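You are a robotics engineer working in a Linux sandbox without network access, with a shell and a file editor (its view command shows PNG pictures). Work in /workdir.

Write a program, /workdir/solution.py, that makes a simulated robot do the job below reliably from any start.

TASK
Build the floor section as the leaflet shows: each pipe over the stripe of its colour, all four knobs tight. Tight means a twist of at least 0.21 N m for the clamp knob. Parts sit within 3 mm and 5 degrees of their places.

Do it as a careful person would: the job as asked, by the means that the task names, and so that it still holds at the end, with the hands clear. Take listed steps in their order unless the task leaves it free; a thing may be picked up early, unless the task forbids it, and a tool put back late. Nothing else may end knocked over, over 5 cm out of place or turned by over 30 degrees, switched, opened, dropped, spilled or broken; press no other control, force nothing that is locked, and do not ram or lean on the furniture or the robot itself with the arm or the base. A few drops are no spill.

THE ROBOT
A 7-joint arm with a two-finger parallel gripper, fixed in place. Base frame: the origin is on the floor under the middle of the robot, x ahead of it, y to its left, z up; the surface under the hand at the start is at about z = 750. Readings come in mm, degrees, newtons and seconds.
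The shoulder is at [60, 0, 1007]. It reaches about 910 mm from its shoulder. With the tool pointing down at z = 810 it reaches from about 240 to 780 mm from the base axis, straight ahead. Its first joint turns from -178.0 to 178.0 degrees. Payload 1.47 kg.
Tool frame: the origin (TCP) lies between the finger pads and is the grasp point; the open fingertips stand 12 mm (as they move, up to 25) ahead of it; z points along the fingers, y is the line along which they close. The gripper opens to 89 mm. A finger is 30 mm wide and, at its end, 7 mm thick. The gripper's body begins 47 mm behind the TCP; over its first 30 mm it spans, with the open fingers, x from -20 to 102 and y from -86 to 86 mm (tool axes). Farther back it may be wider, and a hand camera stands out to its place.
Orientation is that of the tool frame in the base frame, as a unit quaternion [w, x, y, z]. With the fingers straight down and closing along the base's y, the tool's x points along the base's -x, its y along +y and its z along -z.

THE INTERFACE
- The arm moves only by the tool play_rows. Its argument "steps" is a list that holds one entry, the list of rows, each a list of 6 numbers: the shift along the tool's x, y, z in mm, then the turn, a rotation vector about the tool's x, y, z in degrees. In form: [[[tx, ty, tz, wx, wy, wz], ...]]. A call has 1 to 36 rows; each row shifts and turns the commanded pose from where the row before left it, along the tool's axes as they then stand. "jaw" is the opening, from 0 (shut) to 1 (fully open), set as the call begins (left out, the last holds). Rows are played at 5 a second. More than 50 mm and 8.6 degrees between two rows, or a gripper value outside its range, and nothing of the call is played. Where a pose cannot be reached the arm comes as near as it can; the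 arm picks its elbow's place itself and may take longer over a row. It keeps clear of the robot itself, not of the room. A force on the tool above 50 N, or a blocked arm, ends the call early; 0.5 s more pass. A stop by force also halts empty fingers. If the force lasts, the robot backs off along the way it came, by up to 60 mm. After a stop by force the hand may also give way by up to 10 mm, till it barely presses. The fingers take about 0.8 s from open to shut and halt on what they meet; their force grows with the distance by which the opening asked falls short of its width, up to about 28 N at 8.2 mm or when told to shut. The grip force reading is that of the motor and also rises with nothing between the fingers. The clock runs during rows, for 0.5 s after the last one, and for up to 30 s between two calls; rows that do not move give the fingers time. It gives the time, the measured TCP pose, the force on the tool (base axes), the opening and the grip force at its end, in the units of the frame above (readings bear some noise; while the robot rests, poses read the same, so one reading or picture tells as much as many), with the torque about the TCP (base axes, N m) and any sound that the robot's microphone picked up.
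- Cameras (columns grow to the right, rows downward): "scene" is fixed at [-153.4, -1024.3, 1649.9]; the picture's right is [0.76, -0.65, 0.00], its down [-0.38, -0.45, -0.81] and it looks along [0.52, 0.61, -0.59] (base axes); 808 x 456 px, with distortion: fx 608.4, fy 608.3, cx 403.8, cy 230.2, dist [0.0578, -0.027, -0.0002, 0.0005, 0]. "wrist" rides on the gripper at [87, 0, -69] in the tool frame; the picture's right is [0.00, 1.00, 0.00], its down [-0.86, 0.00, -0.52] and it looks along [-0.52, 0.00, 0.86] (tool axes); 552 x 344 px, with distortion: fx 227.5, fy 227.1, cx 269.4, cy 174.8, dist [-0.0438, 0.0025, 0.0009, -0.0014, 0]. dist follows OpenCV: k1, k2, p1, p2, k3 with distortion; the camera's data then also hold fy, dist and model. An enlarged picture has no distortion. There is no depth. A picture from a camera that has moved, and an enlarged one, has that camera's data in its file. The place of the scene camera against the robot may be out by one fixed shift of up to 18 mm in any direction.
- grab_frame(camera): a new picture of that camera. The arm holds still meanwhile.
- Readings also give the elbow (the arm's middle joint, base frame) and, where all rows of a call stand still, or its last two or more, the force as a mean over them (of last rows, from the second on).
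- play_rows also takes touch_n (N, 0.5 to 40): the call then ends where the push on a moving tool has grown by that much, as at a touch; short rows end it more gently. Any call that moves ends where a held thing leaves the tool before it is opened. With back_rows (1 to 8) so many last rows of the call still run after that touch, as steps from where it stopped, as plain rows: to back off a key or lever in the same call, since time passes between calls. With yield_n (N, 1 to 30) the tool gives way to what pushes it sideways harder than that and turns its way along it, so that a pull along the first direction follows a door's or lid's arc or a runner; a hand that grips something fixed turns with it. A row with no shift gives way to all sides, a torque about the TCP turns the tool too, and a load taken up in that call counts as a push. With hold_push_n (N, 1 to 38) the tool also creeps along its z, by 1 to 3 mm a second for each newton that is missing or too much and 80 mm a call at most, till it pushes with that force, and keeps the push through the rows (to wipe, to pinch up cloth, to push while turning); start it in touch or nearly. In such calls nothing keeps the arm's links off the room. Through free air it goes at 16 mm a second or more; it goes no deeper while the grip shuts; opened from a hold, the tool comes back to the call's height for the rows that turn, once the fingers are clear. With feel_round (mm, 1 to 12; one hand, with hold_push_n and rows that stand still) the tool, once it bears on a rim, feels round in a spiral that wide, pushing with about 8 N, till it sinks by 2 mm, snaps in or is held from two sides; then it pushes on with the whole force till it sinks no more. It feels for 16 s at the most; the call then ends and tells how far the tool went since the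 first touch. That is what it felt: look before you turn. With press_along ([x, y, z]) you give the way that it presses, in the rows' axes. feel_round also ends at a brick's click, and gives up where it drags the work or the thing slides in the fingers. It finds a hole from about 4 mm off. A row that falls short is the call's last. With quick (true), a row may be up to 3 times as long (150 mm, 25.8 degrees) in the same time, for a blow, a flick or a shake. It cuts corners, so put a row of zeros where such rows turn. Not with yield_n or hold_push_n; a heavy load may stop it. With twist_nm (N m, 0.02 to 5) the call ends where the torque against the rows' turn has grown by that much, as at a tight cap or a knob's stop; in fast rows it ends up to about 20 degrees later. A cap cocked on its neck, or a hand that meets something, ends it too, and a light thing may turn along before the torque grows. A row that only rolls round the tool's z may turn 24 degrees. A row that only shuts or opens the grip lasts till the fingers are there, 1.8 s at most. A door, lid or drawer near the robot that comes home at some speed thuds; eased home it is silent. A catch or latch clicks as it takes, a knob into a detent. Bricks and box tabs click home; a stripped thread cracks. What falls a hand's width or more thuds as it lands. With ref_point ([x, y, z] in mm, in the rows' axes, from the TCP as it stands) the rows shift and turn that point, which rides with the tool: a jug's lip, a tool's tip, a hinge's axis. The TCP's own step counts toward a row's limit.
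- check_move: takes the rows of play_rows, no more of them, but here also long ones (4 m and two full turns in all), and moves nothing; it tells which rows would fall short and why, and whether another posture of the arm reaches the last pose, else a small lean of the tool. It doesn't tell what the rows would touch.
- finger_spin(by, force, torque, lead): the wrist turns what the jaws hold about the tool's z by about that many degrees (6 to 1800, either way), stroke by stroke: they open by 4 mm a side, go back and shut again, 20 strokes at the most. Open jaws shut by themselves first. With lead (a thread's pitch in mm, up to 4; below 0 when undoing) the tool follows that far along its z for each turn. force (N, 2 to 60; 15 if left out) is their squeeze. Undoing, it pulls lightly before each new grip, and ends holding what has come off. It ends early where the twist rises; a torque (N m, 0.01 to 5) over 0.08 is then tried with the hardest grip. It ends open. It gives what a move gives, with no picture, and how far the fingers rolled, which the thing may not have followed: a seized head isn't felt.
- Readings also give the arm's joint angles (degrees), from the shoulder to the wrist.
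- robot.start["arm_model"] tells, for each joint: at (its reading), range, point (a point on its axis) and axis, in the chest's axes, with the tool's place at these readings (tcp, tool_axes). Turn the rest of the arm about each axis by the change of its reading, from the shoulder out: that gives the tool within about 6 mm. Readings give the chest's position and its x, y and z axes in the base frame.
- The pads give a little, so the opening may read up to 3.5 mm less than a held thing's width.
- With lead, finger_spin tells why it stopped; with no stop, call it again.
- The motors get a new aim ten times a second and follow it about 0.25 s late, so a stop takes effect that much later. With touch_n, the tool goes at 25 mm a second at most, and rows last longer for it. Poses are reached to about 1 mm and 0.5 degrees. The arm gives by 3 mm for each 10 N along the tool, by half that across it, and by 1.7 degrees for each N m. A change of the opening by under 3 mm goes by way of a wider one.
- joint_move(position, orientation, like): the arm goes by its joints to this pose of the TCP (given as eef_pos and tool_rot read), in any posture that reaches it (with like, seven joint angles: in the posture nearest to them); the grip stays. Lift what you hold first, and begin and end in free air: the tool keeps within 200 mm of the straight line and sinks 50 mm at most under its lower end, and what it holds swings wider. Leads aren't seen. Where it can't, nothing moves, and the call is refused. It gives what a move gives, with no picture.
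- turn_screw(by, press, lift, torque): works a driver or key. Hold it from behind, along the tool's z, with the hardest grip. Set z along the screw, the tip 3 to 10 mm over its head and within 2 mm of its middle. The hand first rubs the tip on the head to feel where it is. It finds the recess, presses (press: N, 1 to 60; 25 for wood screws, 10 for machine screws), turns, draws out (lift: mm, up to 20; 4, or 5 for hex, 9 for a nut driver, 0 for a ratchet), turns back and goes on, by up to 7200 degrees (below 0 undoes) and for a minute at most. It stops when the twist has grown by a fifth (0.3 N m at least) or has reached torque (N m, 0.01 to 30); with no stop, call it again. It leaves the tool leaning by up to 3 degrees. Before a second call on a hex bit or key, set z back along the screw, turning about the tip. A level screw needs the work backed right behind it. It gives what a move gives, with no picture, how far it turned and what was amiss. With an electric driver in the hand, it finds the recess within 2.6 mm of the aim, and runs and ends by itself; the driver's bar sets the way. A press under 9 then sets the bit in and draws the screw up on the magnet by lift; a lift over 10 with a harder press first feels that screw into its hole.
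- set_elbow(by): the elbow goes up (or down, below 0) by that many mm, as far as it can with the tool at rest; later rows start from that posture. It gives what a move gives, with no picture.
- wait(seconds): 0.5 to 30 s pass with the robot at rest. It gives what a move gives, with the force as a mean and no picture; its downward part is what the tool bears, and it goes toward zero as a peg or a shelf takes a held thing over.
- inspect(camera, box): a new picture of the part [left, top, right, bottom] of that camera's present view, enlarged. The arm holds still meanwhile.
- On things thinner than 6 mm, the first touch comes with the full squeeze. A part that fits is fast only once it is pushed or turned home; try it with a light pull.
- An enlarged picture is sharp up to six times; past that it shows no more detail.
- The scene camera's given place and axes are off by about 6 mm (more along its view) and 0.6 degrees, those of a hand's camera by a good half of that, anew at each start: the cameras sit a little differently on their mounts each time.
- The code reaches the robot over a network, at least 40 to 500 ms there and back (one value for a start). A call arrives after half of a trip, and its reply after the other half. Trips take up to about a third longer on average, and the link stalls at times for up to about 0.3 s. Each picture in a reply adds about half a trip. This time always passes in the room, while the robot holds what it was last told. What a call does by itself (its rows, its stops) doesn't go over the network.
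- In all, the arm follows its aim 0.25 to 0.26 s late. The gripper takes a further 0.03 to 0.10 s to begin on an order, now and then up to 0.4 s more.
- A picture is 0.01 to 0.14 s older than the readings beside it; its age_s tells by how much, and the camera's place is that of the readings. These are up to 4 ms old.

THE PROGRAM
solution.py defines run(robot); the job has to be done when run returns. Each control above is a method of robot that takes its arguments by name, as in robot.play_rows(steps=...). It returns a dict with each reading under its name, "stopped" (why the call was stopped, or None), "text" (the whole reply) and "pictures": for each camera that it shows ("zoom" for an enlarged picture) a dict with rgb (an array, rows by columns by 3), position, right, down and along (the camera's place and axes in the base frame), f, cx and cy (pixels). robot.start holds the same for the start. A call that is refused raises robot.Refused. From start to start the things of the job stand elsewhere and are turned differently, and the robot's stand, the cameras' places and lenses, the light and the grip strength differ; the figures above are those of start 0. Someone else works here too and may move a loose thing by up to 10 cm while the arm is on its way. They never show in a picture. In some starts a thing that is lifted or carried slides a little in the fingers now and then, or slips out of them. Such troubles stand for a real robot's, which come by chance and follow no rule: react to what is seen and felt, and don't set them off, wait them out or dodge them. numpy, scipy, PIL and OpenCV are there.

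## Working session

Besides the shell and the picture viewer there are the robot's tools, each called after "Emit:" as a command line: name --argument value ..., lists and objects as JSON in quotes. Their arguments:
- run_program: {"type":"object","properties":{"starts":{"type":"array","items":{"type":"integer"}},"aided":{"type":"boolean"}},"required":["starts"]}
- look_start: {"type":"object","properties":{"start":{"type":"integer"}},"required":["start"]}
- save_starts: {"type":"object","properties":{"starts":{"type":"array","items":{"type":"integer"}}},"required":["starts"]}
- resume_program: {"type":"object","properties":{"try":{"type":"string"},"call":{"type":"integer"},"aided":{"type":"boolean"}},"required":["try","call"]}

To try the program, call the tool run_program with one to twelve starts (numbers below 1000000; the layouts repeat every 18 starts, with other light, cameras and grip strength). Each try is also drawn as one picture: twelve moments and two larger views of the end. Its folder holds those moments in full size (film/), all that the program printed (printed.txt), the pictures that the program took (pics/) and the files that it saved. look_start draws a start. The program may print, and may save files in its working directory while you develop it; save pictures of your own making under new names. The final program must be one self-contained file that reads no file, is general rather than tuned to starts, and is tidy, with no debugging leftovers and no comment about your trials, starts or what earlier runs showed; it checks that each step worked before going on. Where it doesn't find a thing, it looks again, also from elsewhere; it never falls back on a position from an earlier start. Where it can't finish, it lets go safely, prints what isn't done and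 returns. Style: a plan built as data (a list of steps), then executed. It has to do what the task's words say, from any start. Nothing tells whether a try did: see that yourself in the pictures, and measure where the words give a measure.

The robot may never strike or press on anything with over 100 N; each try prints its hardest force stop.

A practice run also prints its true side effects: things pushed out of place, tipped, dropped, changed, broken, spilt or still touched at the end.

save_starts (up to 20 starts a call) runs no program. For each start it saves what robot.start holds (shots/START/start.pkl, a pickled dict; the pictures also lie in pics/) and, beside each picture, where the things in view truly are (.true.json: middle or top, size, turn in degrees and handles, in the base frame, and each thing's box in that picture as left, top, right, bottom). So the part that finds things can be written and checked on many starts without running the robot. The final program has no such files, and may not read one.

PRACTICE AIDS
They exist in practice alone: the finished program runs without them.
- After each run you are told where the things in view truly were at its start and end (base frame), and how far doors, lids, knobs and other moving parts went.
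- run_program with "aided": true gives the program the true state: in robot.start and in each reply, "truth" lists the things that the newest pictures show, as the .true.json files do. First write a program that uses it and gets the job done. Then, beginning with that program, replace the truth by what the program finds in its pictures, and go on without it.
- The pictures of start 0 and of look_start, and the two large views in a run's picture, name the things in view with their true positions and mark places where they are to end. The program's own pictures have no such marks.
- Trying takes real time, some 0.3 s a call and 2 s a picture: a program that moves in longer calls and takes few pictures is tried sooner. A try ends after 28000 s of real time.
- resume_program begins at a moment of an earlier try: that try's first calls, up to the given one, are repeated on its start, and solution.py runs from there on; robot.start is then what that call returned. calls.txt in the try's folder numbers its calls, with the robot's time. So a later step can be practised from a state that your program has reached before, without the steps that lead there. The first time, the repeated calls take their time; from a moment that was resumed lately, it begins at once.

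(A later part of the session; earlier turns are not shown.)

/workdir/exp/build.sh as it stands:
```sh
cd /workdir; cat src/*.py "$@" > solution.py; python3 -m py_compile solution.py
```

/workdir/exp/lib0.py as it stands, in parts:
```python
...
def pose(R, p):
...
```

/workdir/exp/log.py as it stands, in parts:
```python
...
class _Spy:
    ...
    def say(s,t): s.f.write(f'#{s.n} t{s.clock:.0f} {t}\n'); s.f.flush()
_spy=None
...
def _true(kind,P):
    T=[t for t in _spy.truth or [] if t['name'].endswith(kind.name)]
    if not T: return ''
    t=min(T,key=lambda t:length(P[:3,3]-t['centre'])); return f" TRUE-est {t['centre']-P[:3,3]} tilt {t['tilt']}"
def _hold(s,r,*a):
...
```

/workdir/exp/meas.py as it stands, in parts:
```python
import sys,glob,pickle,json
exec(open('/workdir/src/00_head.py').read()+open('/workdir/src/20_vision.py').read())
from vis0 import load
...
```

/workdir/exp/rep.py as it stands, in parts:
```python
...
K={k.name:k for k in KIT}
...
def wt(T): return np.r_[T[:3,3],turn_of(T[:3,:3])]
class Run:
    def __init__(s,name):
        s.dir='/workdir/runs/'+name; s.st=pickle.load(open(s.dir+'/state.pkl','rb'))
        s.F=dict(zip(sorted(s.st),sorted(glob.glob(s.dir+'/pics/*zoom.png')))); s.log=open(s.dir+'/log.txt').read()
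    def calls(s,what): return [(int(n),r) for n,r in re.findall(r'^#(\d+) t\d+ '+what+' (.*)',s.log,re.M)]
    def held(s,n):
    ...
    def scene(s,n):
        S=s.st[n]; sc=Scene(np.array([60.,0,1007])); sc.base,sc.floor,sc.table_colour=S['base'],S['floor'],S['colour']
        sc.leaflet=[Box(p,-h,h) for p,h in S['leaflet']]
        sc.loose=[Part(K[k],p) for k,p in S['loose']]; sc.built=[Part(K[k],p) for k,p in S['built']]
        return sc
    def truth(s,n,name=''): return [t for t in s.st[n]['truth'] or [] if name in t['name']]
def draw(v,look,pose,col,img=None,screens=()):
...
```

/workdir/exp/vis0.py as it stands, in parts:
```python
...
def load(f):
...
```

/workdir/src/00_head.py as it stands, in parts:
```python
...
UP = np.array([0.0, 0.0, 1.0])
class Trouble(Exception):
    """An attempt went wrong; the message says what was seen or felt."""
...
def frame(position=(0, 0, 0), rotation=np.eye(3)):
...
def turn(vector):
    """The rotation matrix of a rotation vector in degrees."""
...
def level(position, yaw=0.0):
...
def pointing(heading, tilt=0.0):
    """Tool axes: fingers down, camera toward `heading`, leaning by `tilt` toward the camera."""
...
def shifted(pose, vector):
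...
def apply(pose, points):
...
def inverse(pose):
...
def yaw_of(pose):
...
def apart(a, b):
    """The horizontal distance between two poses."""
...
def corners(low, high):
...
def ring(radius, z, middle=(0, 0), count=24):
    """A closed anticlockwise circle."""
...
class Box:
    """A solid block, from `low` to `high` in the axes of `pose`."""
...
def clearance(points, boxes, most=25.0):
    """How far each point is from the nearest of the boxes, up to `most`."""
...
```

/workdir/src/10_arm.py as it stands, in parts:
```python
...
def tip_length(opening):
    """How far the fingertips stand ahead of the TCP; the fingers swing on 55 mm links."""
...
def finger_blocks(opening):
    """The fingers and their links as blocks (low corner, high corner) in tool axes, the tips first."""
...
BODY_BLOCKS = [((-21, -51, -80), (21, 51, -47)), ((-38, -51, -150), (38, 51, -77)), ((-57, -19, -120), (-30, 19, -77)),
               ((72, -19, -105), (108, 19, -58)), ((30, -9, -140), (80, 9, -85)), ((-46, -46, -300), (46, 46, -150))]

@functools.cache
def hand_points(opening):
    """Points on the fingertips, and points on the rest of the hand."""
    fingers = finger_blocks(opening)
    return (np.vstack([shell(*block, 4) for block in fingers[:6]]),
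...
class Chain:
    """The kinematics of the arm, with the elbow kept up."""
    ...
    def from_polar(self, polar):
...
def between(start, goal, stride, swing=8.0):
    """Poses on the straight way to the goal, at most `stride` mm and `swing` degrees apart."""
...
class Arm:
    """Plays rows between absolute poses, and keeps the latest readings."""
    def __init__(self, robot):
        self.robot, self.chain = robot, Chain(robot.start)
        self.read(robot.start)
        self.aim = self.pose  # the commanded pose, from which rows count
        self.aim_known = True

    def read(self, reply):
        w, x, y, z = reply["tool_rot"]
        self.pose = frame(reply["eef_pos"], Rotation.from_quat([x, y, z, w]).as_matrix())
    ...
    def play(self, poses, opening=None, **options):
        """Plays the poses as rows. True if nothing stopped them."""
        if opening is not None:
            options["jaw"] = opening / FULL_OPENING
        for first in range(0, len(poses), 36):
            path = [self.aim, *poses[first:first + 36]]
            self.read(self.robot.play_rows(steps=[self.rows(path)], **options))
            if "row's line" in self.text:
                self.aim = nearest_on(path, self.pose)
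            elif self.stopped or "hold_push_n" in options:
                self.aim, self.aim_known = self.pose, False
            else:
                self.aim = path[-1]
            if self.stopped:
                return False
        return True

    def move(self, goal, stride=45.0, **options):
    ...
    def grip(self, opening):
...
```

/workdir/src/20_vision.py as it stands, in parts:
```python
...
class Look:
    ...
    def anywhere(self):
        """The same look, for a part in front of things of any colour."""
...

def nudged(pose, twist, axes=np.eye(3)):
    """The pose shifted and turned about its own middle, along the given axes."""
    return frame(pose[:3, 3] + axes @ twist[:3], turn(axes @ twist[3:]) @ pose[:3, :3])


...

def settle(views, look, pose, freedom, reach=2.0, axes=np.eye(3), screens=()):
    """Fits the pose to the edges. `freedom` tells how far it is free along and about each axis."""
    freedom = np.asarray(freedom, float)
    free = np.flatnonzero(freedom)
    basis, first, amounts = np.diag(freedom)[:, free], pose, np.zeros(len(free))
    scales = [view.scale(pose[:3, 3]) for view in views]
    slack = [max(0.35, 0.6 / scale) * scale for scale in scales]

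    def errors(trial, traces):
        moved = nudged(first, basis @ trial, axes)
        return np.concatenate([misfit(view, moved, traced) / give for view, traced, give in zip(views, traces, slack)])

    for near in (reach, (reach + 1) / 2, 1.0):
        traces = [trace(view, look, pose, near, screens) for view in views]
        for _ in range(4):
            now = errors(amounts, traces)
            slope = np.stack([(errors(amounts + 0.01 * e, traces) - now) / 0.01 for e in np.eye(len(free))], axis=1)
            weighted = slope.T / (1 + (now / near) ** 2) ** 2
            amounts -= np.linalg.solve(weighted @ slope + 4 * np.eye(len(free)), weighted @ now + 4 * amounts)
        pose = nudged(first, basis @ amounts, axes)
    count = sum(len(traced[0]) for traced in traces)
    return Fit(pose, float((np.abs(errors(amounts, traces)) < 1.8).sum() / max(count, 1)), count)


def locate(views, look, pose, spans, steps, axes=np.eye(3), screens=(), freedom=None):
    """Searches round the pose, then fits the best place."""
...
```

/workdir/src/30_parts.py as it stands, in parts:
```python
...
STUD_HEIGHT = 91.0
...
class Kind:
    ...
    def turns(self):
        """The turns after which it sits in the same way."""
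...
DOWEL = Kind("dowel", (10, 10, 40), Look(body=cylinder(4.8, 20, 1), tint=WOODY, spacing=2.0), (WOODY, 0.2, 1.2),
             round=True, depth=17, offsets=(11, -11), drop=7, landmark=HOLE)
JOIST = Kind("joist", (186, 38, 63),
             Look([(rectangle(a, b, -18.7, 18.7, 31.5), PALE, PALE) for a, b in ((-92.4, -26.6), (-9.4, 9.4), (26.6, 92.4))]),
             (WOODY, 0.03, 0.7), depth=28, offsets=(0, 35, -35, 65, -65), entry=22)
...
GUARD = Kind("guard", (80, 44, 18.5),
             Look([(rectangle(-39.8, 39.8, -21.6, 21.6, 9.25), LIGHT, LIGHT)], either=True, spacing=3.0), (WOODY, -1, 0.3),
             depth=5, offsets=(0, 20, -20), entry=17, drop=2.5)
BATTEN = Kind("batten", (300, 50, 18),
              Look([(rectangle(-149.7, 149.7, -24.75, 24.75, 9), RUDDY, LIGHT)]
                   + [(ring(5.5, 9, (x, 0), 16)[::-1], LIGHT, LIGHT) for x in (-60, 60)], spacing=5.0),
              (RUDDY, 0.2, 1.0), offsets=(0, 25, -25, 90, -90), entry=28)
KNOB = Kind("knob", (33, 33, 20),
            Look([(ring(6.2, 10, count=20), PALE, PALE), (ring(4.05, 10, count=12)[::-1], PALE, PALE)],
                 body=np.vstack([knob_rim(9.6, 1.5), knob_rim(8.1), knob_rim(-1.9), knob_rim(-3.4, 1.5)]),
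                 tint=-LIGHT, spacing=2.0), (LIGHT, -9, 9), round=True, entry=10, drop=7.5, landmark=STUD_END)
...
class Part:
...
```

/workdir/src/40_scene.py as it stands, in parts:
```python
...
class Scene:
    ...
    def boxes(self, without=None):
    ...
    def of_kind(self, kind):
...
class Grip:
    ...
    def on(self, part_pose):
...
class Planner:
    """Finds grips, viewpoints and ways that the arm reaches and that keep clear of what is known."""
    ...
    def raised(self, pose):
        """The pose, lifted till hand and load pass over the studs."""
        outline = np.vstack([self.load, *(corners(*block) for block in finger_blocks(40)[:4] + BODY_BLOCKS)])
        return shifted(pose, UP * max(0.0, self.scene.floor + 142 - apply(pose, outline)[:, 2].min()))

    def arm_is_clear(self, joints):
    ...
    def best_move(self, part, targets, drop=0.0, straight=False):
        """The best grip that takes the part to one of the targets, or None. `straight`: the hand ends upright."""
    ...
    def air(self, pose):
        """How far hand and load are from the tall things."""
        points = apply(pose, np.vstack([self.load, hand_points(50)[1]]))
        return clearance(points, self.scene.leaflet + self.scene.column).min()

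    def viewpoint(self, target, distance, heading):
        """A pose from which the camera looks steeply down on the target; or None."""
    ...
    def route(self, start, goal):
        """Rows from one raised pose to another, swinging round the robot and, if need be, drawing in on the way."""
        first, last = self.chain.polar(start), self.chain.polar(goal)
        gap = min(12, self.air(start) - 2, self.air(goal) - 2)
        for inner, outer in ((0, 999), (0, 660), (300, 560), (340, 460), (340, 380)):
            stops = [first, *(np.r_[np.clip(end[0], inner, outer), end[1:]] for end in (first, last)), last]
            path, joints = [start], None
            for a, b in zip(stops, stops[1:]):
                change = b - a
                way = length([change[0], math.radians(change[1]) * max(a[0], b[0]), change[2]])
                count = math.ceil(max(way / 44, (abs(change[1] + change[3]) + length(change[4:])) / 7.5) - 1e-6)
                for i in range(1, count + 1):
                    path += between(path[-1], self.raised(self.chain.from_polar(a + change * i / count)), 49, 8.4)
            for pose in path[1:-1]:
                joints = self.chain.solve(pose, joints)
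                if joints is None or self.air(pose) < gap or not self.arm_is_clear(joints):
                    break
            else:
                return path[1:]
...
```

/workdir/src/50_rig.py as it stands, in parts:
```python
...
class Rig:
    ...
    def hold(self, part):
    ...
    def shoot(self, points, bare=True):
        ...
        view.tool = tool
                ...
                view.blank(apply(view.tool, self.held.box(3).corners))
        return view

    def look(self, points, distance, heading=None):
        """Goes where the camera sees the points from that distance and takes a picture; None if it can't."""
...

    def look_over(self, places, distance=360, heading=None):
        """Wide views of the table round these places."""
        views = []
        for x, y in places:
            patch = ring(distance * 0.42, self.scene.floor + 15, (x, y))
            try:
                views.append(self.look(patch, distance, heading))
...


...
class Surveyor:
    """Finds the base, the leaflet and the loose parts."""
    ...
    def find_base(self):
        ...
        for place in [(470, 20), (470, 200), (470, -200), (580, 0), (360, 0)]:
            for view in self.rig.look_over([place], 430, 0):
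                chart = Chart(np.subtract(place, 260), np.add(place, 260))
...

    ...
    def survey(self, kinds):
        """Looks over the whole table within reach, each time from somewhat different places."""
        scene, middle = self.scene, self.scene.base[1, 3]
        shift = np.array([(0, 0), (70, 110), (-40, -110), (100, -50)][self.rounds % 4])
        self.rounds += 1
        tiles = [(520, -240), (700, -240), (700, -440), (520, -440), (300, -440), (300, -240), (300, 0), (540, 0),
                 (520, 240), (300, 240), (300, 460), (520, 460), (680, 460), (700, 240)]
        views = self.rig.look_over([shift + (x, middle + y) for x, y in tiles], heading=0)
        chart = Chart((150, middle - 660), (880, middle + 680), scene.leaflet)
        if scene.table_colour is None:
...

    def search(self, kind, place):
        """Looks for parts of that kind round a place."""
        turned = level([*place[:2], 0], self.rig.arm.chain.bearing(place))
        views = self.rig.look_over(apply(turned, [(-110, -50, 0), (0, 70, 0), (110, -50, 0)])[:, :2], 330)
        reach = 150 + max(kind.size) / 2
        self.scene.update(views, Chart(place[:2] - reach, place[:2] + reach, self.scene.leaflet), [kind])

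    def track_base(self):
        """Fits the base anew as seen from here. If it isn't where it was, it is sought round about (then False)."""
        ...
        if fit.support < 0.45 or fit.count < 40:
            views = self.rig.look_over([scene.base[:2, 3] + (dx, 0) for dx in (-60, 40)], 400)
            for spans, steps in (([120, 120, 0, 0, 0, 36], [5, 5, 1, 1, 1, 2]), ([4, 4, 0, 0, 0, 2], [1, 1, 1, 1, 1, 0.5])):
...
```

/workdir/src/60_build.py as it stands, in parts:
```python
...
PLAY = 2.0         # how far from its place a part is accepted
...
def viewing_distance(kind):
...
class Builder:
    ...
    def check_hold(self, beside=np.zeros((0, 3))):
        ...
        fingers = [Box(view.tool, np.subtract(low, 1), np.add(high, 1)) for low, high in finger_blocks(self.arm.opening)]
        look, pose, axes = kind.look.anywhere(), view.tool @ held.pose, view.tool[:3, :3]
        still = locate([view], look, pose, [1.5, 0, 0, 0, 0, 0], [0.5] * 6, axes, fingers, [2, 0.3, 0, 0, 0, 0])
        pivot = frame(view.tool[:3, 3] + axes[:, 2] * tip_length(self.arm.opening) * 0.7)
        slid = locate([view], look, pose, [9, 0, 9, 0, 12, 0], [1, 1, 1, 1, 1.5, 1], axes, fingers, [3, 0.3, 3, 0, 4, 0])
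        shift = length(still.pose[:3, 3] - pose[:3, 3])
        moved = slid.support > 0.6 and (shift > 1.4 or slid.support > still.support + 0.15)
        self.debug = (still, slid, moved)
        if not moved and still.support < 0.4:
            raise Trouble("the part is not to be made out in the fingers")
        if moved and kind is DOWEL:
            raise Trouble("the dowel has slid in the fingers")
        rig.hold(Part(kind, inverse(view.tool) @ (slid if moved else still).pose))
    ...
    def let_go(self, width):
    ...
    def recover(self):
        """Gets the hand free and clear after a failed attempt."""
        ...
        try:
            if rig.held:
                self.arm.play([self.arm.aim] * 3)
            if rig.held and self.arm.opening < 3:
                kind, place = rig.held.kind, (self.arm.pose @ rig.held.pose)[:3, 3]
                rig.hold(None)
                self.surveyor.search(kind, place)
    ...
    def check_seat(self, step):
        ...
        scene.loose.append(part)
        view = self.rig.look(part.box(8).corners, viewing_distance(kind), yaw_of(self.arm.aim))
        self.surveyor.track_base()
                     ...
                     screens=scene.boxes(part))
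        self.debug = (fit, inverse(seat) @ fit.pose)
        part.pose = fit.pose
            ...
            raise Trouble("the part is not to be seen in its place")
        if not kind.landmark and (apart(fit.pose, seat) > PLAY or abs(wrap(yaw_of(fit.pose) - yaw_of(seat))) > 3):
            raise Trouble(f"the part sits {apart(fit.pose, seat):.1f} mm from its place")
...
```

```bash
cd /workdir && for s in 2 3 4 5 6 7 8 9; do grep -h 'calibrate_camera' runs/017_start$s/log.txt | cut -c1-120; done; echo; grep -v '^   ' runs/017_start2/log.txt | awk -F'[# ]' '$2>165' | grep -v 'done$\|home_in\|track_base' | cut -c1-190 | sed 's/TRUE-est/T/;s/check_//;s/  */ /g'
```

```text
#16 t36 calibrate_camera [5.37, -4.29, 2.54, 0.16, 0.2, -0.12] base [443.8  73.5 776.1   0.    0.  -83.2]
#16 t43 calibrate_camera [0.4, 1.82, 4.06, -0.21, -0.06, 0.13] base [437.6  15.4 776.2  -0.   -0.  -92.3]
#16 t37 calibrate_camera [0.57, -0.07, 2.18, -0.08, 0.52, -0.07] base [427.2  63.7 776.1   0.    0.  -89.4]
#16 t40 calibrate_camera [4.06, -1.03, -0.37, 0.38, -0.38, 0.18] base [547.1  16.  776.2   0.    0.   83.3]
#16 t43 calibrate_camera [0.06, -0.6, -3.52, 0.14, 0.06, 0.03] base [473.4  41.9 776.2   0.    0.  -89.2]
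#16 t39 calibrate_camera [1.16, 4.16, -0.65, -0.2, 0.06, -0.22] base [433.4 -11.3 776.1  -0.   -0.  -90.7]
#17 t42 calibrate_camera [2.13, -3.12, -3.22, -0.07, 0.08, 0.06] base [531.  -93.  776.1   0.    0.  -85.4]
#16 t38 calibrate_camera [1.92, 0.63, -0.32, 0.08, 0.62, 0.16] base [466.3 146.5 776.    0.    0.  -88.4]

#169 t267 take dowel at [501.9 538.3 770.1 0. 0. 0. ] cost 0.0 held [ 0.3 -0. 29.1 166.2 68.9 -0.2] T [-0.9 0.7 -0.1] tilt 0
#172 t272 hold dowel still 1.00 [ 0.1 -0. -0. ] r0.2 slid 1.00 [ 4.6 -0. -4.6] r-4.2 T [-0.2 -0. 0.1] tilt 1
#174 t274 hold dowel still 0.92 [ 0.2 -0. -0. ] r0.1 slid 1.00 [-6. -0.2 6.3] r5.4 T [-0.1 0.3 0.1] tilt 1
#174 t274 mark 1.00 n 32 [ 0.2 -0.1]
#180 t282 peck (0, 0) gap -0.2
#185 t286 seat dowel 6 sup 1.00 n 15 d [0.1 0.9 0. ]
#193 t300 take joist at [460.6 277.8 781.6 0. 0. 0.8] cost 0.1 held [ -0.4 0. 27.8 180. 0. 0. ] T [-0.6 0.2 -0.6] tilt 0
#196 t302 hold joist still 0.76 [ 0.8 -0.3 -0. ] r0.1 slid 0.70 [0.5 0.3 0.1] r-0.5 T [ 0.1 -0.3 0.1] tilt 0
#202 t310 peck (0, 0) gap 0.1
#207 t314 seat joist 1 sup 0.95 n 128 d [ 0.8 -0. 0.3]
#214 t326 take joist at [554.5 348.2 781.6 0. 0. -0.2] cost 0.5 held [ 0.8 0. 27.6 -180. -0. -0. ] T [-0.5 -0.2 -0.6] tilt 0
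#217 t328 hold joist still 0.71 [ 0.6 -0.2 -0. ] r0.1 slid 0.83 [-1.2 -0. 1.1] r-0.5 T [-0.6 0.2 0.2] tilt 0
#223 t337 peck (0, 0) gap 0.1
#228 t341 seat joist 2 sup 0.89 n 128 d [ 0.6 -0.3 -0.2]
#236 t355 take joist at [479.7 422.3 781.6 0. 0. 172.8] cost 0.2 held [ 0.2 0. 27.2 0. -179.9 0. ] T [-0.7 -0.3 -0.6] tilt 0
#239 t359 hold joist still 0.71 [ 0.5 0.4 -0. ] r0.1 slid 0.86 [-1.5 -0.2 1.1] r-0.6 MOVED T [-0.3 -0.2 -0.2] tilt 0
#246 t368 peck (0, 0) gap 19.6
#250 t374 peck (1.1, 0) gap 20.0
#253 t378 peck (-1.1, 0) gap -1.2
#258 t383 seat joist 3 sup 0.80 n 128 d [ 0.6 -0.6 -0.1]
#265 t397 take red pipe at [250.1 54.9 766.1 0. 0. 89.9] cost 1.8 held [-73.8 -0. 20.2 180. 0. 0.1] T [-0.1 0.1 -0.1] tilt 0
#268 t399 hold red pipe still 0.98 [ 0.8 -0.1 0.1] r0.1 slid 0.98 [ 0.9 -0.1 -1. ] r-0.9 T [0. 0.4 0.5] tilt 1
#271 t405 peck (0, 0) gap -0.0
#276 t410 seat red pipe 1 sup 0.99 n 110 d [-0.5 1.1 0. ]
#285 t425 take blue pipe at [296.2 54.8 766.1 0. 0. 89.9] cost 3.1 held [ -74.6 -0. 20.6 -180. 0. 0.3] T [-0.2 0.2 -0.1] tilt 0
#288 t427 hold blue pipe still 1.00 [ 1.1 -0.2 0.1] r0.1 slid 1.00 [ 1.2 -0.3 -0.1] r-0.6 T [-0.1 0.8 -0.8] tilt 0
#294 t435 peck (0, 0) gap -0.0
#299 t440 seat blue pipe 1 sup 1.00 n 110 d [-0.2 0.3 -0.3]
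#307 t459 take guard at [ 463.6 -401.7 759.3 0. 0. 103.5] cost 1.6 held [ 0. 0. 28.6 -0. 179.9 0. ] T [ 0.4 -0.3 -0.3] tilt 0
#310 t463 hold guard still 1.00 [ 1.3 -0.1 -0. ] r0.0 slid 0.98 [ 0.8 0.1 -0.1] r1.1 T [ 0.4 -0.2 -0.1] tilt 0
#316 t471 peck (0, 0) gap 0.9
#322 t477 seat guard 1 sup 0.95 n 82 d [-0. 0.2 0.1]
#330 t494 take guard at [ 311.5 -421.2 759.3 0. 0. 53.8] cost 1.9 held [ -0.5 -0. 28.3 -0. -179.7 0. ] T [ 0.5 0.2 -0.3] tilt 0
#333 t498 hold guard still 0.95 [0.2 0. 0. ] r0.0 slid 0.95 [-0.3 0.1 -0.2] r1.0 T [-1. -0.5 -0.1] tilt 0
#338 t505 peck (0, 0) gap 0.8
#344 t511 seat guard 2 sup 0.87 n 82 d [ 1. -0.2 -0.2]
#351 t525 take guard at [ 733. -341.3 759.3 0. 0. 148. ] cost 5.7 held [ 18.4 0. 31.6 -0. 169.9 0. ] T [-0. 0.3 -0.3] tilt 0
#354 t529 hold guard still 0.90 [ 1.3 0.1 -0. ] r0.0 slid 0.62 [-0.3 0. -4.8] r-12.5 T [0.6 0.3 0.3] tilt 0
#360 t536 peck (0, 0) gap 1.0
#365 t540 seat guard 3 sup 0.87 n 82 d [-1.2 -0.5 -0.1]
#372 t553 take batten at [ 497.9 -256.4 759.1 0. 0. 176.8] cost 1.1 held [ 1.1 0. 20.5 -0. 179.9 -0. ] T [-101.9 107.4 -0.1] tilt 0
#375 t558 hold batten still 0.78 [ 0.3 -0.2 -0. ] r0.1 slid 0.95 [-0.1 0. 0.7] r-0.5 MOVED T [-113.5 -230.7 -142.5] tilt 0
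#382 t566 peck (0, 0) gap 25.5
#388 t573 peck (1.1, 0) gap 26.3
#393 t579 peck (-1.1, 0) gap -0.8
#398 t584 seat batten 1 sup 0.80 n 164 d [ 0. -0.3 -0.3]
#405 t600 take batten at [ 396.3 -149. 759.1 0. 0. 0.2] cost 5.0 held [ 90.2 0. 20.7 180. 0. 0. ] T [-0.3 0. -0.1] tilt 0
#408 t604 hold batten still 0.86 [ 0.9 -0. -0.1] r0.0 slid 1.00 [-0.3 0.1 1.6] r-0.2 T [ 0.2 -0.1 -0.3] tilt 0
#414 t612 peck (0, 0) gap 0.0
#419 t616 seat batten 2 sup 0.78 n 161 d [ 3.4 -0.2 -0.5]
#419 t616 PRINT fit batten 2: the part sits 3.4 mm from its place
#426 t626 take batten at [377.2 65.6 848.1 0. 0. -83.7] cost 1.6 held [ -0.9 0. 21.6 0. -180. -0. ] T [-1.2 0.4 -0.1] tilt 0
#429 t628 hold batten still 0.76 [ 0.9 0.1 -0. ] r0.1 slid 0.95 [ 0. -0.1 0.8] r-0.5 MOVED T [0.2 0.1 0.2] tilt 0
#433 t634 peck (0, 0) gap -0.0
#438 t639 seat batten 2 sup 0.79 n 164 d [-1.9 -0.2 0. ]
#446 t654 take knob at [324.5 268.5 760.1 0. 0. -0.2] cost 2.2 held [ 0.5 0. 23.1 -143.5 -108.5 -0. ]
#449 t656 hold knob still 0.91 [-0.9 -0.1 0. ] r0.1 slid 0.93 [-0.3 -0.1 -0.6] r-0.6 
#449 t656 mark 0.52 n 27 [-0.1 -0.8]
#455 t663 peck (0, 0) gap 9.2
#460 t668 peck (1.1, 0) gap 9.2
#465 t673 peck (-1.1, 0) gap 7.0
#477 t843 seat knob 1 sup 1.00 n 86 d [-0.6 -0.2 29.7]
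#484 t866 take knob at [408.9 354.4 760.1 0. 0. -16.4] cost 0.0 held [ 0.7 0. 23.3 141.9 110.6 -0.2]
#487 t869 hold knob still 0.91 [-0.9 -0. 0. ] r0.1 slid 0.94 [-0.5 -0. -0.3] r-0.7 
#487 t869 mark 0.52 n 23 [-0.4 -1. ]
#493 t876 peck (0, 0) gap 10.2
#498 t881 peck (1.1, 0) gap 10.1
#503 t886 peck (-1.1, 0) gap 7.6
#511 t1048 seat knob 2 sup 1.00 n 86 d [-0.2 -0.6 -3.7]
#519 t1064 take knob at [321.8 571.2 760.1 0. 0. 24.1] cost 0.1 held [ 0.1 0. 23.4 178.4 23.8 0.4]
#522 t1068 hold knob still 0.94 [-1.3 -0.1 0. ] r0.0 slid 0.96 [-0.1 -0. -1. ] r0.1 
#522 t1068 mark 0.56 n 27 [-0.6 0.5]
#525 t1072 peck (0, 0) gap 9.9
#530 t1077 peck (1.1, 0) gap 9.9
#535 t1082 peck (-1.1, 0) gap 7.3
#543 t1245 seat knob 3 sup 1.00 n 86 d [-0.4 0.3 29.9]
#552 t1261 PRINT fit knob 4: the fingers closed to 0 mm, not to 33
#563 t1274 search knob [532.2 570.2 760.1] 2 0.99
#563 t1274 PRINT fit knob 4: the part is not where it was seen before
#572 t1290 take knob at [532.1 570.4 760.1 0. 0. 2.1] cost 2.1 held [ 0.3 0. 22.3 137.7 105.4 12.4]
#584 t1311 take knob at [520.2 459.2 760.1 0. 0. -30. ] cost 0.0 held [ 1. -0. 22.7 142.5 109.4 -0.1]
#587 t1315 hold knob still 0.94 [-1. -0. 0.] r-0.0 slid 0.96 [-0.4 -0. -0.5] r-0.7 
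#587 t1315 mark 0.52 n 23 [-0.4 0.5]
#592 t1321 peck (0, 0) gap 10.0
#597 t1326 peck (1.1, 0) gap 10.0
#602 t1331 peck (-1.1, 0) gap 7.1
#610 t1518 seat knob 4 sup 1.00 n 86 d [ 0.1 -0.6 -5.2]
#654 t1616 PRINT The floor section is built.
```

```bash
cd /workdir && for s in 4 5 6 8; do echo "== $s"; grep -B3 -A3 '^   .*held thing left' runs/017_start$s/log.txt | grep -v PRINT | cut -c1-170; done; echo; grep -h MOVED runs/017_start[4-9]/log.txt | cut -c1-170 | sed 's/  */ /g'
```

```text
== 4
   #294 t448 play_rows 4 {} [289.5, 129.9, 845.0] F[-0.9, -0.1, 0.0] op29.9 g0.2 
   #295 t452 play_rows 16 {'touch_n': 4.0} [290.4, 130.2, 787.2] F[-1.4, -0.2, -0.7] op29.9 g0.0 
   #296 t453 play_rows 1 {'jaw': 0.0} [290.5, 130.2, 787.2] F[-0.1, 0.4, 0.9] op16.0 g25.7 
   #297 t456 play_rows 7 {} [291.2, 129.5, 921.7] F[-0.3, -0.1, -0.5] op0.0 g20.6 ['stopped in row 7: the held thing left the tool; the commanded pose is now the measured
   #298 t457 play_rows 3 {} [291.3, 129.5, 921.6] F[-0.8, -0.8, -0.7] op0.0 g20.5 
   #299 t458 joint_move  {} [291.3, 129.1, 921.8] F[-0.4, 0.5, 0.2] op0.0 g20.9 
== 5
#143 t270 check_hold dowel still 0.68 [-0.1  0.   0. ] r-0.1 slid 1.00 [-8.8 -0.   8.8] r4.3 MOVED TRUE-est [-1.7 -0.3 -1.4] tilt 2
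   #144 t272 play_rows 3 {} [592.7, -114.9, 952.3] F[0.2, 0.6, -0.2] op10.0 g22.9 
   #145 t275 play_rows 15 {} [530.5, 281.4, 949.0] F[-1.7, 4.0, 0.4] op0.0 g18.9 ['heard: thud', 'stopped in row 11: the held thing left the tool; the commanded pose is n
   #146 t276 joint_move  {} [530.9, 281.2, 948.8] F[0.0, 0.3, 0.6] op0.0 g18.6 
   #147 t280 play_rows 12 {} [372.3, 401.3, 944.5] F[0.6, -0.6, -0.2] op0.0 g18.6 
== 6
   #167 t341 play_rows 1 {'jaw': 0.0} [246.4, 440.3, 797.7] F[0.1, 0.2, -0.3] op10.1 g28.0 
   #168 t343 play_rows 7 {} [245.5, 439.4, 939.4] F[0.8, 0.3, 0.1] op10.1 g27.9 
#168 t343 take dowel at [246.4 440.1 770.2   0.    0.    0. ] cost 0.0 held [ -0.2   0.   27.5 155.8  90.1   0.2] TRUE-est [-0.4 -0.1 -0.2] tilt 0
   #169 t347 play_rows 18 {} [431.0, -50.6, 941.3] F[-0.4, -2.5, 1.1] op0.0 g22.9 ['heard: thud', 'stopped in row 17: the held thing left the tool; the commanded pose is 
   #170 t349 play_rows 3 {} [431.5, -45.6, 941.1] F[0.3, -0.2, -0.5] op0.0 g23.0 
   #171 t351 joint_move  {} [431.3, -50.4, 941.4] F[0.9, 0.3, -0.1] op0.0 g22.5 
== 8
   #54 t130 play_rows 1 {'jaw': 0.0} [602.2, 147.0, 798.2] F[-0.5, -0.6, -0.2] op10.1 g27.8 
   #55 t132 play_rows 7 {} [601.5, 146.3, 940.8] F[-0.4, 0.1, 0.5] op10.1 g28.0 
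#55 t132 take dowel at [601.8 146.8 770.1   0.    0.    0. ] cost 0.8 held [  -0.3   -0.    28.1 -142.7 -109.6   -0.2] TRUE-est [ 0.2  0.2 -0.1] tilt 0
   #56 t135 play_rows 16 {} [588.3, 59.6, 940.1] F[-0.1, -0.8, -0.4] op0.1 g22.3 ['heard: thud', 'stopped in row 13: the held thing left the tool; the commanded pose is n
   #57 t136 play_rows 3 {} [588.3, 60.1, 940.3] F[0.1, 0.3, 0.2] op0.1 g23.0 
   #58 t138 joint_move  {} [588.6, 59.6, 940.1] F[0.7, 0.3, -0.1] op0.1 g23.1 
--
   #225 t422 play_rows 3 {} [460.7, 132.9, 851.9] F[-0.2, 0.3, 0.4] op51.6 g0.1 
   #226 t426 play_rows 12 {'touch_n': 4.0} [460.6, 132.4, 809.1] F[0.3, -0.4, 0.2] op51.6 g0.1 
   #227 t427 play_rows 1 {'jaw': 0.0} [460.7, 132.3, 809.4] F[-0.4, 0.1, -0.6] op38.1 g28.2 
   #228 t430 play_rows 7 {} [460.3, 132.1, 951.3] F[-0.6, 0.2, 0.4] op0.0 g22.5 ['stopped in row 7: the held thing left the tool; the commanded pose is now the measured o
   #229 t431 play_rows 3 {} [460.3, 132.0, 951.1] F[0.4, 0.7, 0.1] op0.0 g22.8 
   #230 t432 joint_move  {} [460.3, 132.1, 951.1] F[0.8, 0.3, 0.1] op0.0 g22.6 

#126 t208 check_hold dowel still 0.75 [-0.4 0.1 -0. ] r-0.1 slid 0.96 [-7.9 0. 7.8] r7.2 MOVED TRUE-est [-0.5 -0.2 0. ] tilt 1
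#236 t363 check_hold joist still 0.41 [ 2.5 -0.3 0. ] r-0.0 slid 0.64 [-0. 0.1 2.5] r-0.3 MOVED TRUE-est [ 0.8 -0.1 -2.3] tilt 0
#119 t228 check_hold dowel still 0.50 [-0.5 -0. -0. ] r-0.0 slid 1.00 [-8.5 -0.1 6.8] r0.7 MOVED TRUE-est [-0.8 -0.7 0.9] tilt 5
#143 t270 check_hold dowel still 0.68 [-0.1 0. 0. ] r-0.1 slid 1.00 [-8.8 -0. 8.8] r4.3 MOVED TRUE-est [-1.7 -0.3 -1.4] tilt 2
#164 t304 check_hold dowel still 0.30 [1.8 0. 0. ] r-0.1 slid 0.94 [ 3.1 0. -8.2] r-6.5 MOVED TRUE-est [-0.3 -0.5 4.3] tilt 3
#217 t394 check_hold dowel still 0.95 [-1.6 -0.1 -0. ] r-0.1 slid 0.94 [ 4.2 -0. -5.7] r-4.2 MOVED TRUE-est [-0.1 -0.1 1.1] tilt 1
#148 t269 check_hold dowel still 0.80 [ 0.6 0.1 -0. ] r-0.0 slid 0.96 [-6.9 0.1 8.7] r6.4 MOVED TRUE-est [ 0.6 -0.1 0. ] tilt 0
#213 t382 check_hold joist still 0.53 [ 0.6 -0. 0. ] r-0.1 slid 0.75 [-0.1 0.2 0.6] r-0.4 MOVED TRUE-est [-0.1 0.2 0. ] tilt 0
#234 t413 check_hold joist still 0.47 [0.6 0.1 0. ] r-0.1 slid 0.76 [-0.2 0.2 0.6] r-0.5 MOVED TRUE-est [-0.7 0.3 -0.2] tilt 0
#322 t584 check_hold blue pipe still 0.86 [1.6 0.1 0.1] r0.0 slid 0.87 [2.2 0. 0.2] r-1.0 MOVED TRUE-est [-0.4 -1.7 -0.1] tilt 1
#344 t621 check_hold guard still 0.69 [-0.3 0.3 -0. ] r-0.1 slid 0.84 [-0.5 0.3 0. ] r1.4 MOVED TRUE-est [-0.1 -0.1 -0.4] tilt 0
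#366 t658 check_hold guard still 0.69 [ 0.9 0.2 -0. ] r-0.1 slid 0.95 [-0.7 0.2 0.3] r1.1 MOVED TRUE-est [ 0.2 -0.5 -0.6] tilt 1
#295 t533 check_hold joist still 0.71 [ 0.1 -0.1 -0. ] r-0.1 slid 0.87 [-1.7 0.2 1.1] r-0.4 MOVED TRUE-est [0. 0.4 0.2] tilt 0
#193 t313 check_hold joist still 0.64 [ 0.2 -0.3 -0. ] r-0.1 slid 0.81 [ 0.2 -0.2 0.3] r0.3 MOVED TRUE-est [0.2 0.3 0.3] tilt 0
#222 t353 check_hold joist still 0.68 [ 0. -0.3 -0. ] r-0.2 slid 0.88 [-1.9 0. 1.3] r-0.4 MOVED TRUE-est [ 0.2 -0.1 -0.2] tilt 0
#354 t550 check_hold guard still 0.79 [-0.7 -0. -0. ] r-0.1 slid 0.95 [-0.3 0.1 -1. ] r-0.5 MOVED TRUE-est [ 0.8 0.4 -0.7] tilt 0
#424 t652 check_hold knob still 0.94 [-1.5 0.1 -0. ] r-0.2 slid 0.96 [-0.9 0.1 -0.5] r0.2 MOVED
#547 t1323 check_hold knob still 0.94 [-1.6 0.1 -0. ] r-0.2 slid 0.94 [-0.9 0.1 -0.6] r0.5 MOVED
```

```bash
cd /workdir && cp -r src src_v017 && python3 - <<'E'
def sub(p,a,b):
    s=open(p).read(); assert s.count(a)==1,(p,a,s.count(a)); open(p,'w').write(s.replace(a,b))
# ---- planner: heights, air, routes
sub('src/40_scene.py','''        """The pose, lifted till hand and load pass over the studs."""
        outline = np.vstack([self.load, *(corners(*block) for block in finger_blocks(40)[:4] + BODY_BLOCKS)])
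        return shifted(pose, UP * max(0.0, self.scene.floor + 142 - apply(pose, outline)[:, 2].min()))
''','''        """The pose, lifted till hand and load pass over what is under them and round about."""
        scene = self.scene
        points = apply(pose, np.vstack([self.load, HAND_CORNERS]))
        tall = [part.box() for part in scene.loose if part.box().high[2] > scene.floor + 70]
        if scene.base is not None:
            tall.append(Box(scene.base, (-160, -95, 0), (160, 95, STUD_HEIGHT + 3)))
        needed = np.full(len(points), scene.floor + 85)
        for box in tall:
            beside = np.linalg.norm(np.maximum(np.maximum(box.low - points, points - box.high)[:, :2], 0), axis=1)
            needed = np.maximum(needed, box.high[2] + 22 - np.maximum(beside - 35, 0))
        return shifted(pose, UP * max(0.0, (needed - points[:, 2]).max()))
''')
sub('src/10_arm.py','''

@functools.cache
def hand_points''','''HAND_CORNERS = np.vstack([corners(*block) for block in finger_blocks(40)[:4] + BODY_BLOCKS])


@functools.cache
def hand_points''')
sub('src/40_scene.py','''np.vstack([self.load, hand_points(50)[1]]))''','''np.vstack([self.load, hand_points(0)[0][::5], *hand_points(60)]))''')
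sub('src/40_scene.py','''        for inner, outer in ((0, 999), (0, 660), (300, 560), (340, 460), (340, 380)):
            stops = [first, *(np.r_[np.clip(end[0], inner, outer), end[1:]] for end in (first, last)), last]
''','''        for aside, (inner, outer) in itertools.product((0, 8, 16), ((0, 999), (0, 660), (300, 560), (340, 460), (340, 380))):
            wide = [end + np.eye(6)[1] * aside * np.sign(end[1] - ahead) * (end[0] > outer) for end in (first, last)]
            stops = [first, wide[0], *(np.r_[np.clip(end[0], inner, outer), end[1:]] for end in wide), wide[1], last]
''')
sub('src/40_scene.py','''        gap = min(12, self.air(start) - 2, self.air(goal) - 2)
''','''        gap = min(15, self.air(start) - 2, self.air(goal) - 2)
        ahead = self.chain.bearing(self.scene.leaflet[0].pose[:3, 3]) if self.scene.leaflet else 0
''')
# ---- survey tiles and search views
sub('src/50_rig.py','''        scene, middle = self.scene, self.scene.base[1, 3]
        shift = np.array([(0, 0), (70, 110), (-40, -110), (100, -50)][self.rounds % 4])
        self.rounds += 1
        tiles = [(520, -240), (700, -240), (700, -440), (520, -440), (300, -440), (300, -240), (300, 0), (540, 0),
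                 (520, 240), (300, 240), (300, 460), (520, 460), (680, 460), (700, 240)]
        views = self.rig.look_over([shift + (x, middle + y) for x, y in tiles], heading=0)
''','''        scene, chain, middle = self.scene, self.rig.arm.chain, self.scene.base[1, 3]
        share, farther = [(0, 0), (0.5, 60), (-0.3, -50)][self.rounds % 3]
        self.rounds += 1
        views = []
        for radius, reach, count, heading in ((680, -54, 8, 0), (460, 62, 7, 0), (250, -66, 5, 100)):
            for bearing in np.linspace(reach, -reach, count) + share * 2 * reach / count + middle / 12:
                place = chain.from_polar([radius + farther, bearing, scene.floor, 0, 0, 0])[:3, 3]
                if clearance(place[None], scene.leaflet)[0] > 20:
                    views += self.rig.look_over(place, 340, [bearing + heading])
''')
sub('src/50_rig.py','''    def look_over(self, places, distance=360, heading=None):
        """Wide views of the table round these places."""
        views = []
        for x, y in places:
            patch = ring(distance * 0.42, self.scene.floor + 15, (x, y))
            try:''','''    def look_over(self, place, distance, headings):
        """Wide views of the table round a place, from these sides."""
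        views, patch = [], ring(distance * 0.44, self.scene.floor + 15, place[:2])
        for heading in headings:
            try:''')
sub('src/50_rig.py','self.rig.look_over([place], 430, 0)','self.rig.look_over(place, 430, [0])')
sub('src/50_rig.py','''        turned = level([*place[:2], 0], self.rig.arm.chain.bearing(place))
        views = self.rig.look_over(apply(turned, [(-110, -50, 0), (0, 70, 0), (110, -50, 0)])[:, :2], 330)
''','''        views = self.rig.look_over(place, 330, self.rig.arm.chain.bearing(place) + np.array([-130, -45, 45, 130]))
''')
sub('src/50_rig.py','''self.rig.look_over([scene.base[:2, 3] + (dx, 0) for dx in (-60, 40)], 400)''','''self.rig.look_over(scene.base[:3, 3], 400, [-70, 70])''')
# ---- where a part left the hand
sub('src/10_arm.py','''        self.aim_known = True

''','''        self.aim_known = True
        self.lately = self.pose  # where the tool was a moment before its last move ended

''')
sub('src/10_arm.py','''            if "row's line" in self.text:
                self.aim = nearest_on''','''            self.lately = path[max(0, int(np.argmin([apart(pose, self.pose) for pose in path])) - 2)]
            if "row's line" in self.text:
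                self.aim = nearest_on''')
sub('src/60_build.py','''            if rig.held:
                self.arm.play([self.arm.aim] * 3)
''','''            lately = self.arm.lately
            if rig.held:
                self.arm.play([self.arm.aim] * 3)
''')
sub('src/60_build.py','(self.arm.pose @ rig.held.pose)[:3, 3]\n                rig.hold(None)','(lately @ rig.held.pose)[:3, 3]\n                rig.hold(None)')
# ---- the hold
s=open('src/60_build.py').read()
a=s.index('        look, pose, axes = kind.look.anywhere()'); b=s.index('        return view\n',a)
s=s[:a]+'''        look, pose, axes = kind.look.anywhere(), view.tool @ held.pose, view.tool[:3, :3]
        pads = apply(view.tool, [0, 0, tip_length(self.arm.opening) - kind.depth / 2])
        sag = lambda z, angle: shifted(frame(pads, turn(axes[:, 1] * angle)) @ shifted(pose, -pads), -UP * z)
        fits = [settle([view], look, sag(z, angle), [0.1, 0.2, 3, 0, 2, 0], 1.5, axes, fingers, pads)
                for z, angle in ((0, 0), (3, 0), (6, 0), (0, 4), (0, -4), (3, 4), (3, -4), (0, 9), (0, -9))]
        fit = max(fits, key=lambda fit: fit.support + 0.12 * (fit is fits[0]))
        self.debug = (fits[0], fit, fit is not fits[0])
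        if fit.support < 0.45:
            raise Trouble("the part is not to be made out in the fingers")
        rig.hold(Part(kind, inverse(view.tool) @ fit.pose))
'''+s[b:]
a=s.index('        view = self.rig.look(part.box(8).corners, viewing_distance(kind), yaw_of(self.arm.aim))'); b=s.index('        self.debug = (fit, inverse(seat)')
s=s[:a]+'''        for heading in yaw_of(self.arm.aim) + np.array([0, 90, -90]):
            view = self.rig.look(part.box(8).corners, viewing_distance(kind), heading)
            self.surveyor.track_base()
            seat = scene.base @ step.seat
            swing = {KNOB: 30, DOWEL: 0}.get(kind, 3)
            fit = locate([view], kind.look.anywhere(), seat, [6, 6, 0, 0, 0, swing], [0.75, 0.75, 1, 1, 1, 4 if kind is KNOB else 1],
                         screens=scene.boxes(part))
            if fit.support >= 0.6:
                break
'''+s[b:]
s=s.replace("PLAY or abs","(PLAY if kind not in (JOIST, BATTEN) else 4) or abs")
open('src/60_build.py','w').write(s)
sub('src/20_vision.py','''def nudged(pose, twist, axes=np.eye(3)):
    """The pose shifted and turned about its own middle, along the given axes."""
    return frame(pose[:3, 3] + axes @ twist[:3], turn(axes @ twist[3:]) @ pose[:3, :3])
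''','''def nudged(pose, twist, axes=np.eye(3), pivot=None):
    """The pose shifted along the given axes, and turned about the pivot or else about its own middle."""
    pivot = pose[:3, 3] if pivot is None else pivot
    return frame(pivot + axes @ twist[:3], turn(axes @ twist[3:])) @ shifted(pose, -pivot)
''')
sub('src/20_vision.py','def settle(views, look, pose, freedom, reach=2.0, axes=np.eye(3), screens=()):','def settle(views, look, pose, freedom, reach=2.0, axes=np.eye(3), screens=(), pivot=None):')
sub('src/20_vision.py','moved = nudged(first, basis @ trial, axes)','moved = nudged(first, basis @ trial, axes, pivot)')
sub('src/20_vision.py','pose = nudged(first, basis @ amounts, axes)','pose = nudged(first, basis @ amounts, axes, pivot)')
E
cat > exp/drop.py <<'E'

# ---- practice harness: lets go of a part at a random row of its carry
import random as _random
_drop={'plan':{},'left':None,'rng':None}
_play=Arm.play
def _dplay(s,poses,opening=None,**o):
    b=_spy.b
    if b and b.rig.held and _drop['left'] is not None and not o and opening is None:
        if _drop['left']<len(poses):
            k=_drop['left']; _drop['left']=None; r=_drop['rng']
            if k>0 and not _play(s,poses[:k]): return False
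            here=s.aim; low=apply(here,b.planner.load)[:,2].min()-b.scene.floor
            amount=min(1,low/80)*(3 if max(b.rig.held.kind.size)>100 else 12)
            _play(s,between(here,here@frame(rotation=turn([r.uniform(-12,12)*min(1,low/80),r.uniform(-amount,amount),0])),9))
            _play(s,[s.aim]*4,min(89,s.opening+r.choice([3.2,5,12])))
            _play(s,between(s.aim,shifted(here,UP*25),12)+[shifted(here,UP*25)]*2,0)
            s.lately=shifted(here,[r.gauss(0,35),r.gauss(0,35),0])
            _spy.say(f'DROPPED {b.rig.held.kind.name} from {(here@b.rig.held.pose)[:3,3]}')
            s.stopped='harness: the held thing left the tool'
            return False
        _drop['left']-=len(poses)
    return _play(s,poses,opening,**o)
Arm.play=_dplay
_take=Builder.take
def _dtake(s,move):
    if _drop['rng'] is None: _drop['rng']=_random.Random(str(s.rig.robot.start['eef_pos'])+str(s.rig.focal)+_SEED)
    _drop['left']=None; r=_drop['rng']; step=_drop.get('step')
    if step and step.name not in _drop['plan'] and move.part.kind is step.kind:
        _drop['plan'][step.name]=1
        if r.random()<_CHANCE(step):
            try: n=len(s.planner.route(s.planner.raised(move.grip.on(move.part.pose)),s.planner.raised(move.target@move.grip.pose)))
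            except Trouble: n=6
            _drop['left']=r.randint(4,7+n)
    _take(s,move)
Builder.take=_dtake
_carry=Builder.carry_out
def _dcarry(s,step):
    _drop['step']=step
    ok=_carry(s,step); _drop['left']=None
    if not ok and _SKIP: print('SKIPPED',step.name); s.recover(); return True
    return ok
Builder.carry_out=_dcarry
E
cat > exp/data.py <<'E'

_SEED='a'; _SKIP=True
_CHANCE=lambda step: step.name in ('dowel 4','dowel 5','dowel 6','joist 3','blue pipe 1','guard 2','guard 3','batten 2') or step.kind is KNOB
_fit=Builder.fit
def _once(s,step):
    if _drop.get('lost') is step: raise Trouble('skip')
    return _fit(s,step)
Builder.fit=_once
_search=Surveyor.search
def _s(s,kind,place):
    if str(s.rig.arm.stopped or _drop.pop('flag','')) or True:
        before=list(s.scene.loose); _search(s,kind,place)
        if _drop.pop('was',None): _drop['lost']=_drop['step']; s.scene.loose=before
Surveyor.search=_s
_rec=Builder.recover
def _r(s):
    if s.rig.held and s.arm.opening<3: _drop['was']=1
    _rec(s)
Builder.recover=_r
_survey=Surveyor.survey
def _sv(s,kinds):
    if s.rounds<1: _survey(s,kinds)
Surveyor.survey=_sv
_plan=leaflet_plan
def leaflet_plan(): return [s for s in _plan() if s.action=='fit']
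Builder.screw_down=lambda s:(s.let_go(34),True)[1]
ATTEMPTS=3
_pr=print
def print(*a): _spy.say('PRINT '+' '.join(map(str,a)))
E
sh exp/build.sh exp/log.py exp/drop.py exp/data.py
cat > /tmp/a.py <<'E'
exec(open('/workdir/exp/rep.py').read().split("if __name__")[0])
import time
for s in (7,3,9,8,5):
    R=Run(f'017_start{s}'); n=max(R.st) if s==7 else 50 if 50 in R.st else min(k for k in R.st if k>50); sc=R.scene(n)
    ch=Chain(pickle.load(open(f'/workdir/shots/{s}/start.pkl','rb'))); P=Planner(ch,sc)
    here=frame([400,20,1050],pointing(0)); middle=sc.base[1,3]; o=[]; t=time.time()
    if s==7:
        g=sc.of_kind(GUARD)[0]; seat=sc.base@level([125,0,56],90); m=P.best_move(g,[seat@t for t in GUARD.turns()],2.5); print(m and m.cost)
        for a in (P.viewpoint(g.pose[:3,3],200,yaw_of(m.grip.on(g.pose))),P.raised(m.grip.on(g.pose))): print(wt(a),len(P.route(here,a)),len(P.route(a,here)))
    for radius, reach, count, heading in ((680, -54, 8, 0), (460, 62, 7, 0), (250, -66, 5, 100)):
        for bearing in np.linspace(reach, -reach, count) + middle / 12:
            place = ch.from_polar([radius, bearing, sc.floor+15, 0, 0, 0])[:3, 3]
            if clearance(place[None]-15*UP, sc.leaflet)[0] > 20:
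                v=P.viewpoint(place,340,bearing+heading)
                if v is None: o.append('none'); continue
                try: k=len(P.route(here,v)); here=v
                except Trouble: k='X'
                o.append(f'{place[0]:.0f},{place[1]:.0f}:{k}h{yaw_of(v)-bearing:.0f}')
    print(s,round(time.time()-t),*o)
E
OMP_NUM_THREADS=1 python3 /tmp/a.py
```

```text
NoneTraceback (most recent call last):
  File "/tmp/a.py", line 9, in <module>
    for a in (P.viewpoint(g.pose[:3,3],200,yaw_of(m.grip.on(g.pose))),P.raised(m.grip.on(g.pose))): print(wt(a),len(P.route(here,a)),len(P.route(a,here)))
                                                  ^^^^^^
AttributeError: 'NoneType' object has no attribute 'grip'
```

```bash
cd /workdir && sed -i 's/m=P.best_move(g,\[seat@t for t in GUARD.turns()\],2.5); print(m and m.cost)/m=P.best_move(g,[seat@t for t in GUARD.turns()],2.5) or P.way_round(g,[]); print(wt(g.pose),m and m.cost)/' /tmp/a.py && OMP_NUM_THREADS=1 python3 /tmp/a.py
```

```text
Traceback (most recent call last):
  File "/tmp/a.py", line 8, in <module>
    g=sc.of_kind(GUARD)[0]; seat=sc.base@level([125,0,56],90); m=P.best_move(g,[seat@t for t in GUARD.turns()],2.5) or P.way_round(g,[]); print(wt(g.pose),m and m.cost)
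                                                                                                                       ~~~~~~~~~~~^^^^^^
  File "<string>", line 1049, in way_round
  File "<string>", line 922, in free_spots
  File "<string>", line 930, in surely_table
TypeError: 'NoneType' object is not subscriptable
```

```bash
cd /workdir && python3 - <<'E'
s=open('exp/rep.py').read()
s=s.replace("        return sc\n","""        first=next((s.st[k] for k in sorted(s.st) if s.st[k]['loose']),None)
        if first: sc.table_outline=ConvexHull(np.vstack([K[k].box(p).corners[:,:2] for k,p in first['loose']])).equations
        return sc
""")
open('exp/rep.py','w').write(s)
E
OMP_NUM_THREADS=1 python3 /tmp/a.py
```

```text
[ 722.9 -272.7  759.3    0.     0.   154.6] 4.3835309985411
[ 674.9 -297.8  868.7 -169.5  -41.7  -23.8] 14 14
[ 737.7 -279.7  860.3  172.8  -39.    15.1] 18 18
7 1 451,-556:17h-0 585,-432:4h-0 681,-277:4h0 690,257:12h0 598,415:4h0 468,544:4h-0 282,403:6h0 410,298:4h0 493,156:4h-0 520,-7:4h0 488,-169:4h-0 401,-309:4h0 270,-410:4h0 158,-230:17h100 268,-139:5h100 310,-4:5h100 272,133:5h100 165,227:5h100
3 0 472,-541:16h-0 601,-412:4h0 679,281:16h0 582,436:4h0 447,559:4h0 267,411:6h0 399,311:4h0 487,172:4h-0 520,10:4h0 494,-153:4h0 412,-296:4h-0 285,-401:4h0 167,-226:17h100 273,-132:5h100 310,6:5h100 267,141:5h100 157,231:5h100
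9 0 567,-453:14h0 669,-302:4h0 728,-129:4h0 615,393:12h0 490,527:4h0 334,622:4h0 185,443:6h0 333,370:4h0 446,250:4h0 510,97:4h0 515,-68:4h0 462,-224:4h0 357,-351:4h0 208,-202:17h100 294,-89:5h100 304,53:5h100 236,177:5h100 111,245:5h100
8 0 382,-599:18h0 530,-492:4h0 644,-349:4h-0 716,181:12h0 644,348:4h0 530,491:4h-0 329,373:6h0 443,254:4h0 508,103:4h0 516,-62:4h0 465,-219:4h0 361,-348:4h0 219,-432:4h0 130,-240:17h100 249,-163:5h100 308,-34:5h100 286,107:5h100 192,213:5h100
5 0 472,-541:16h-0 601,-412:4h0 691,-253:4h0 679,282:12h-0 582,436:4h0 447,559:4h0 267,411:6h0 398,312:4h0 487,172:4h0 520,11:4h-0 494,-152:4h0 412,-296:4h0 285,-401:4h0 167,-226:17h100 273,-131:5h100 310,6:5h100 267,141:5h100 156,231:5h100
```

```bash
cd /workdir && sed -i 's/(250, -66, 5, 100)/(250, -60, 5, 100)/' src/50_rig.py && cat > exp/short.py <<'E'

_plan2=leaflet_plan
def leaflet_plan(): return _plan2()[3:5]
E
cat > exp/keep.sh <<'E'
# keeps the pictures of a run where a restart does not remove them
cd /workdir; for d in runs/$1_*; do mkdir -p data/$(basename $d); cp -l $d/pics/*zoom* data/$(basename $d)/ 2>/dev/null || cp $d/pics/*zoom* data/$(basename $d)/; done
E
sed -i "s#sorted(glob.glob(s.dir+'/pics/\*zoom.png'))#sorted(glob.glob(s.dir+'/pics/*zoom.png') or glob.glob('/workdir/data/'+name+'/*zoom.png'))#" exp/rep.py
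sh exp/build.sh exp/log.py exp/drop.py exp/data.py exp/short.py; df -h . | tail -1
```

```text
/dev/vda        252G  1.5G   80G   2% /
```

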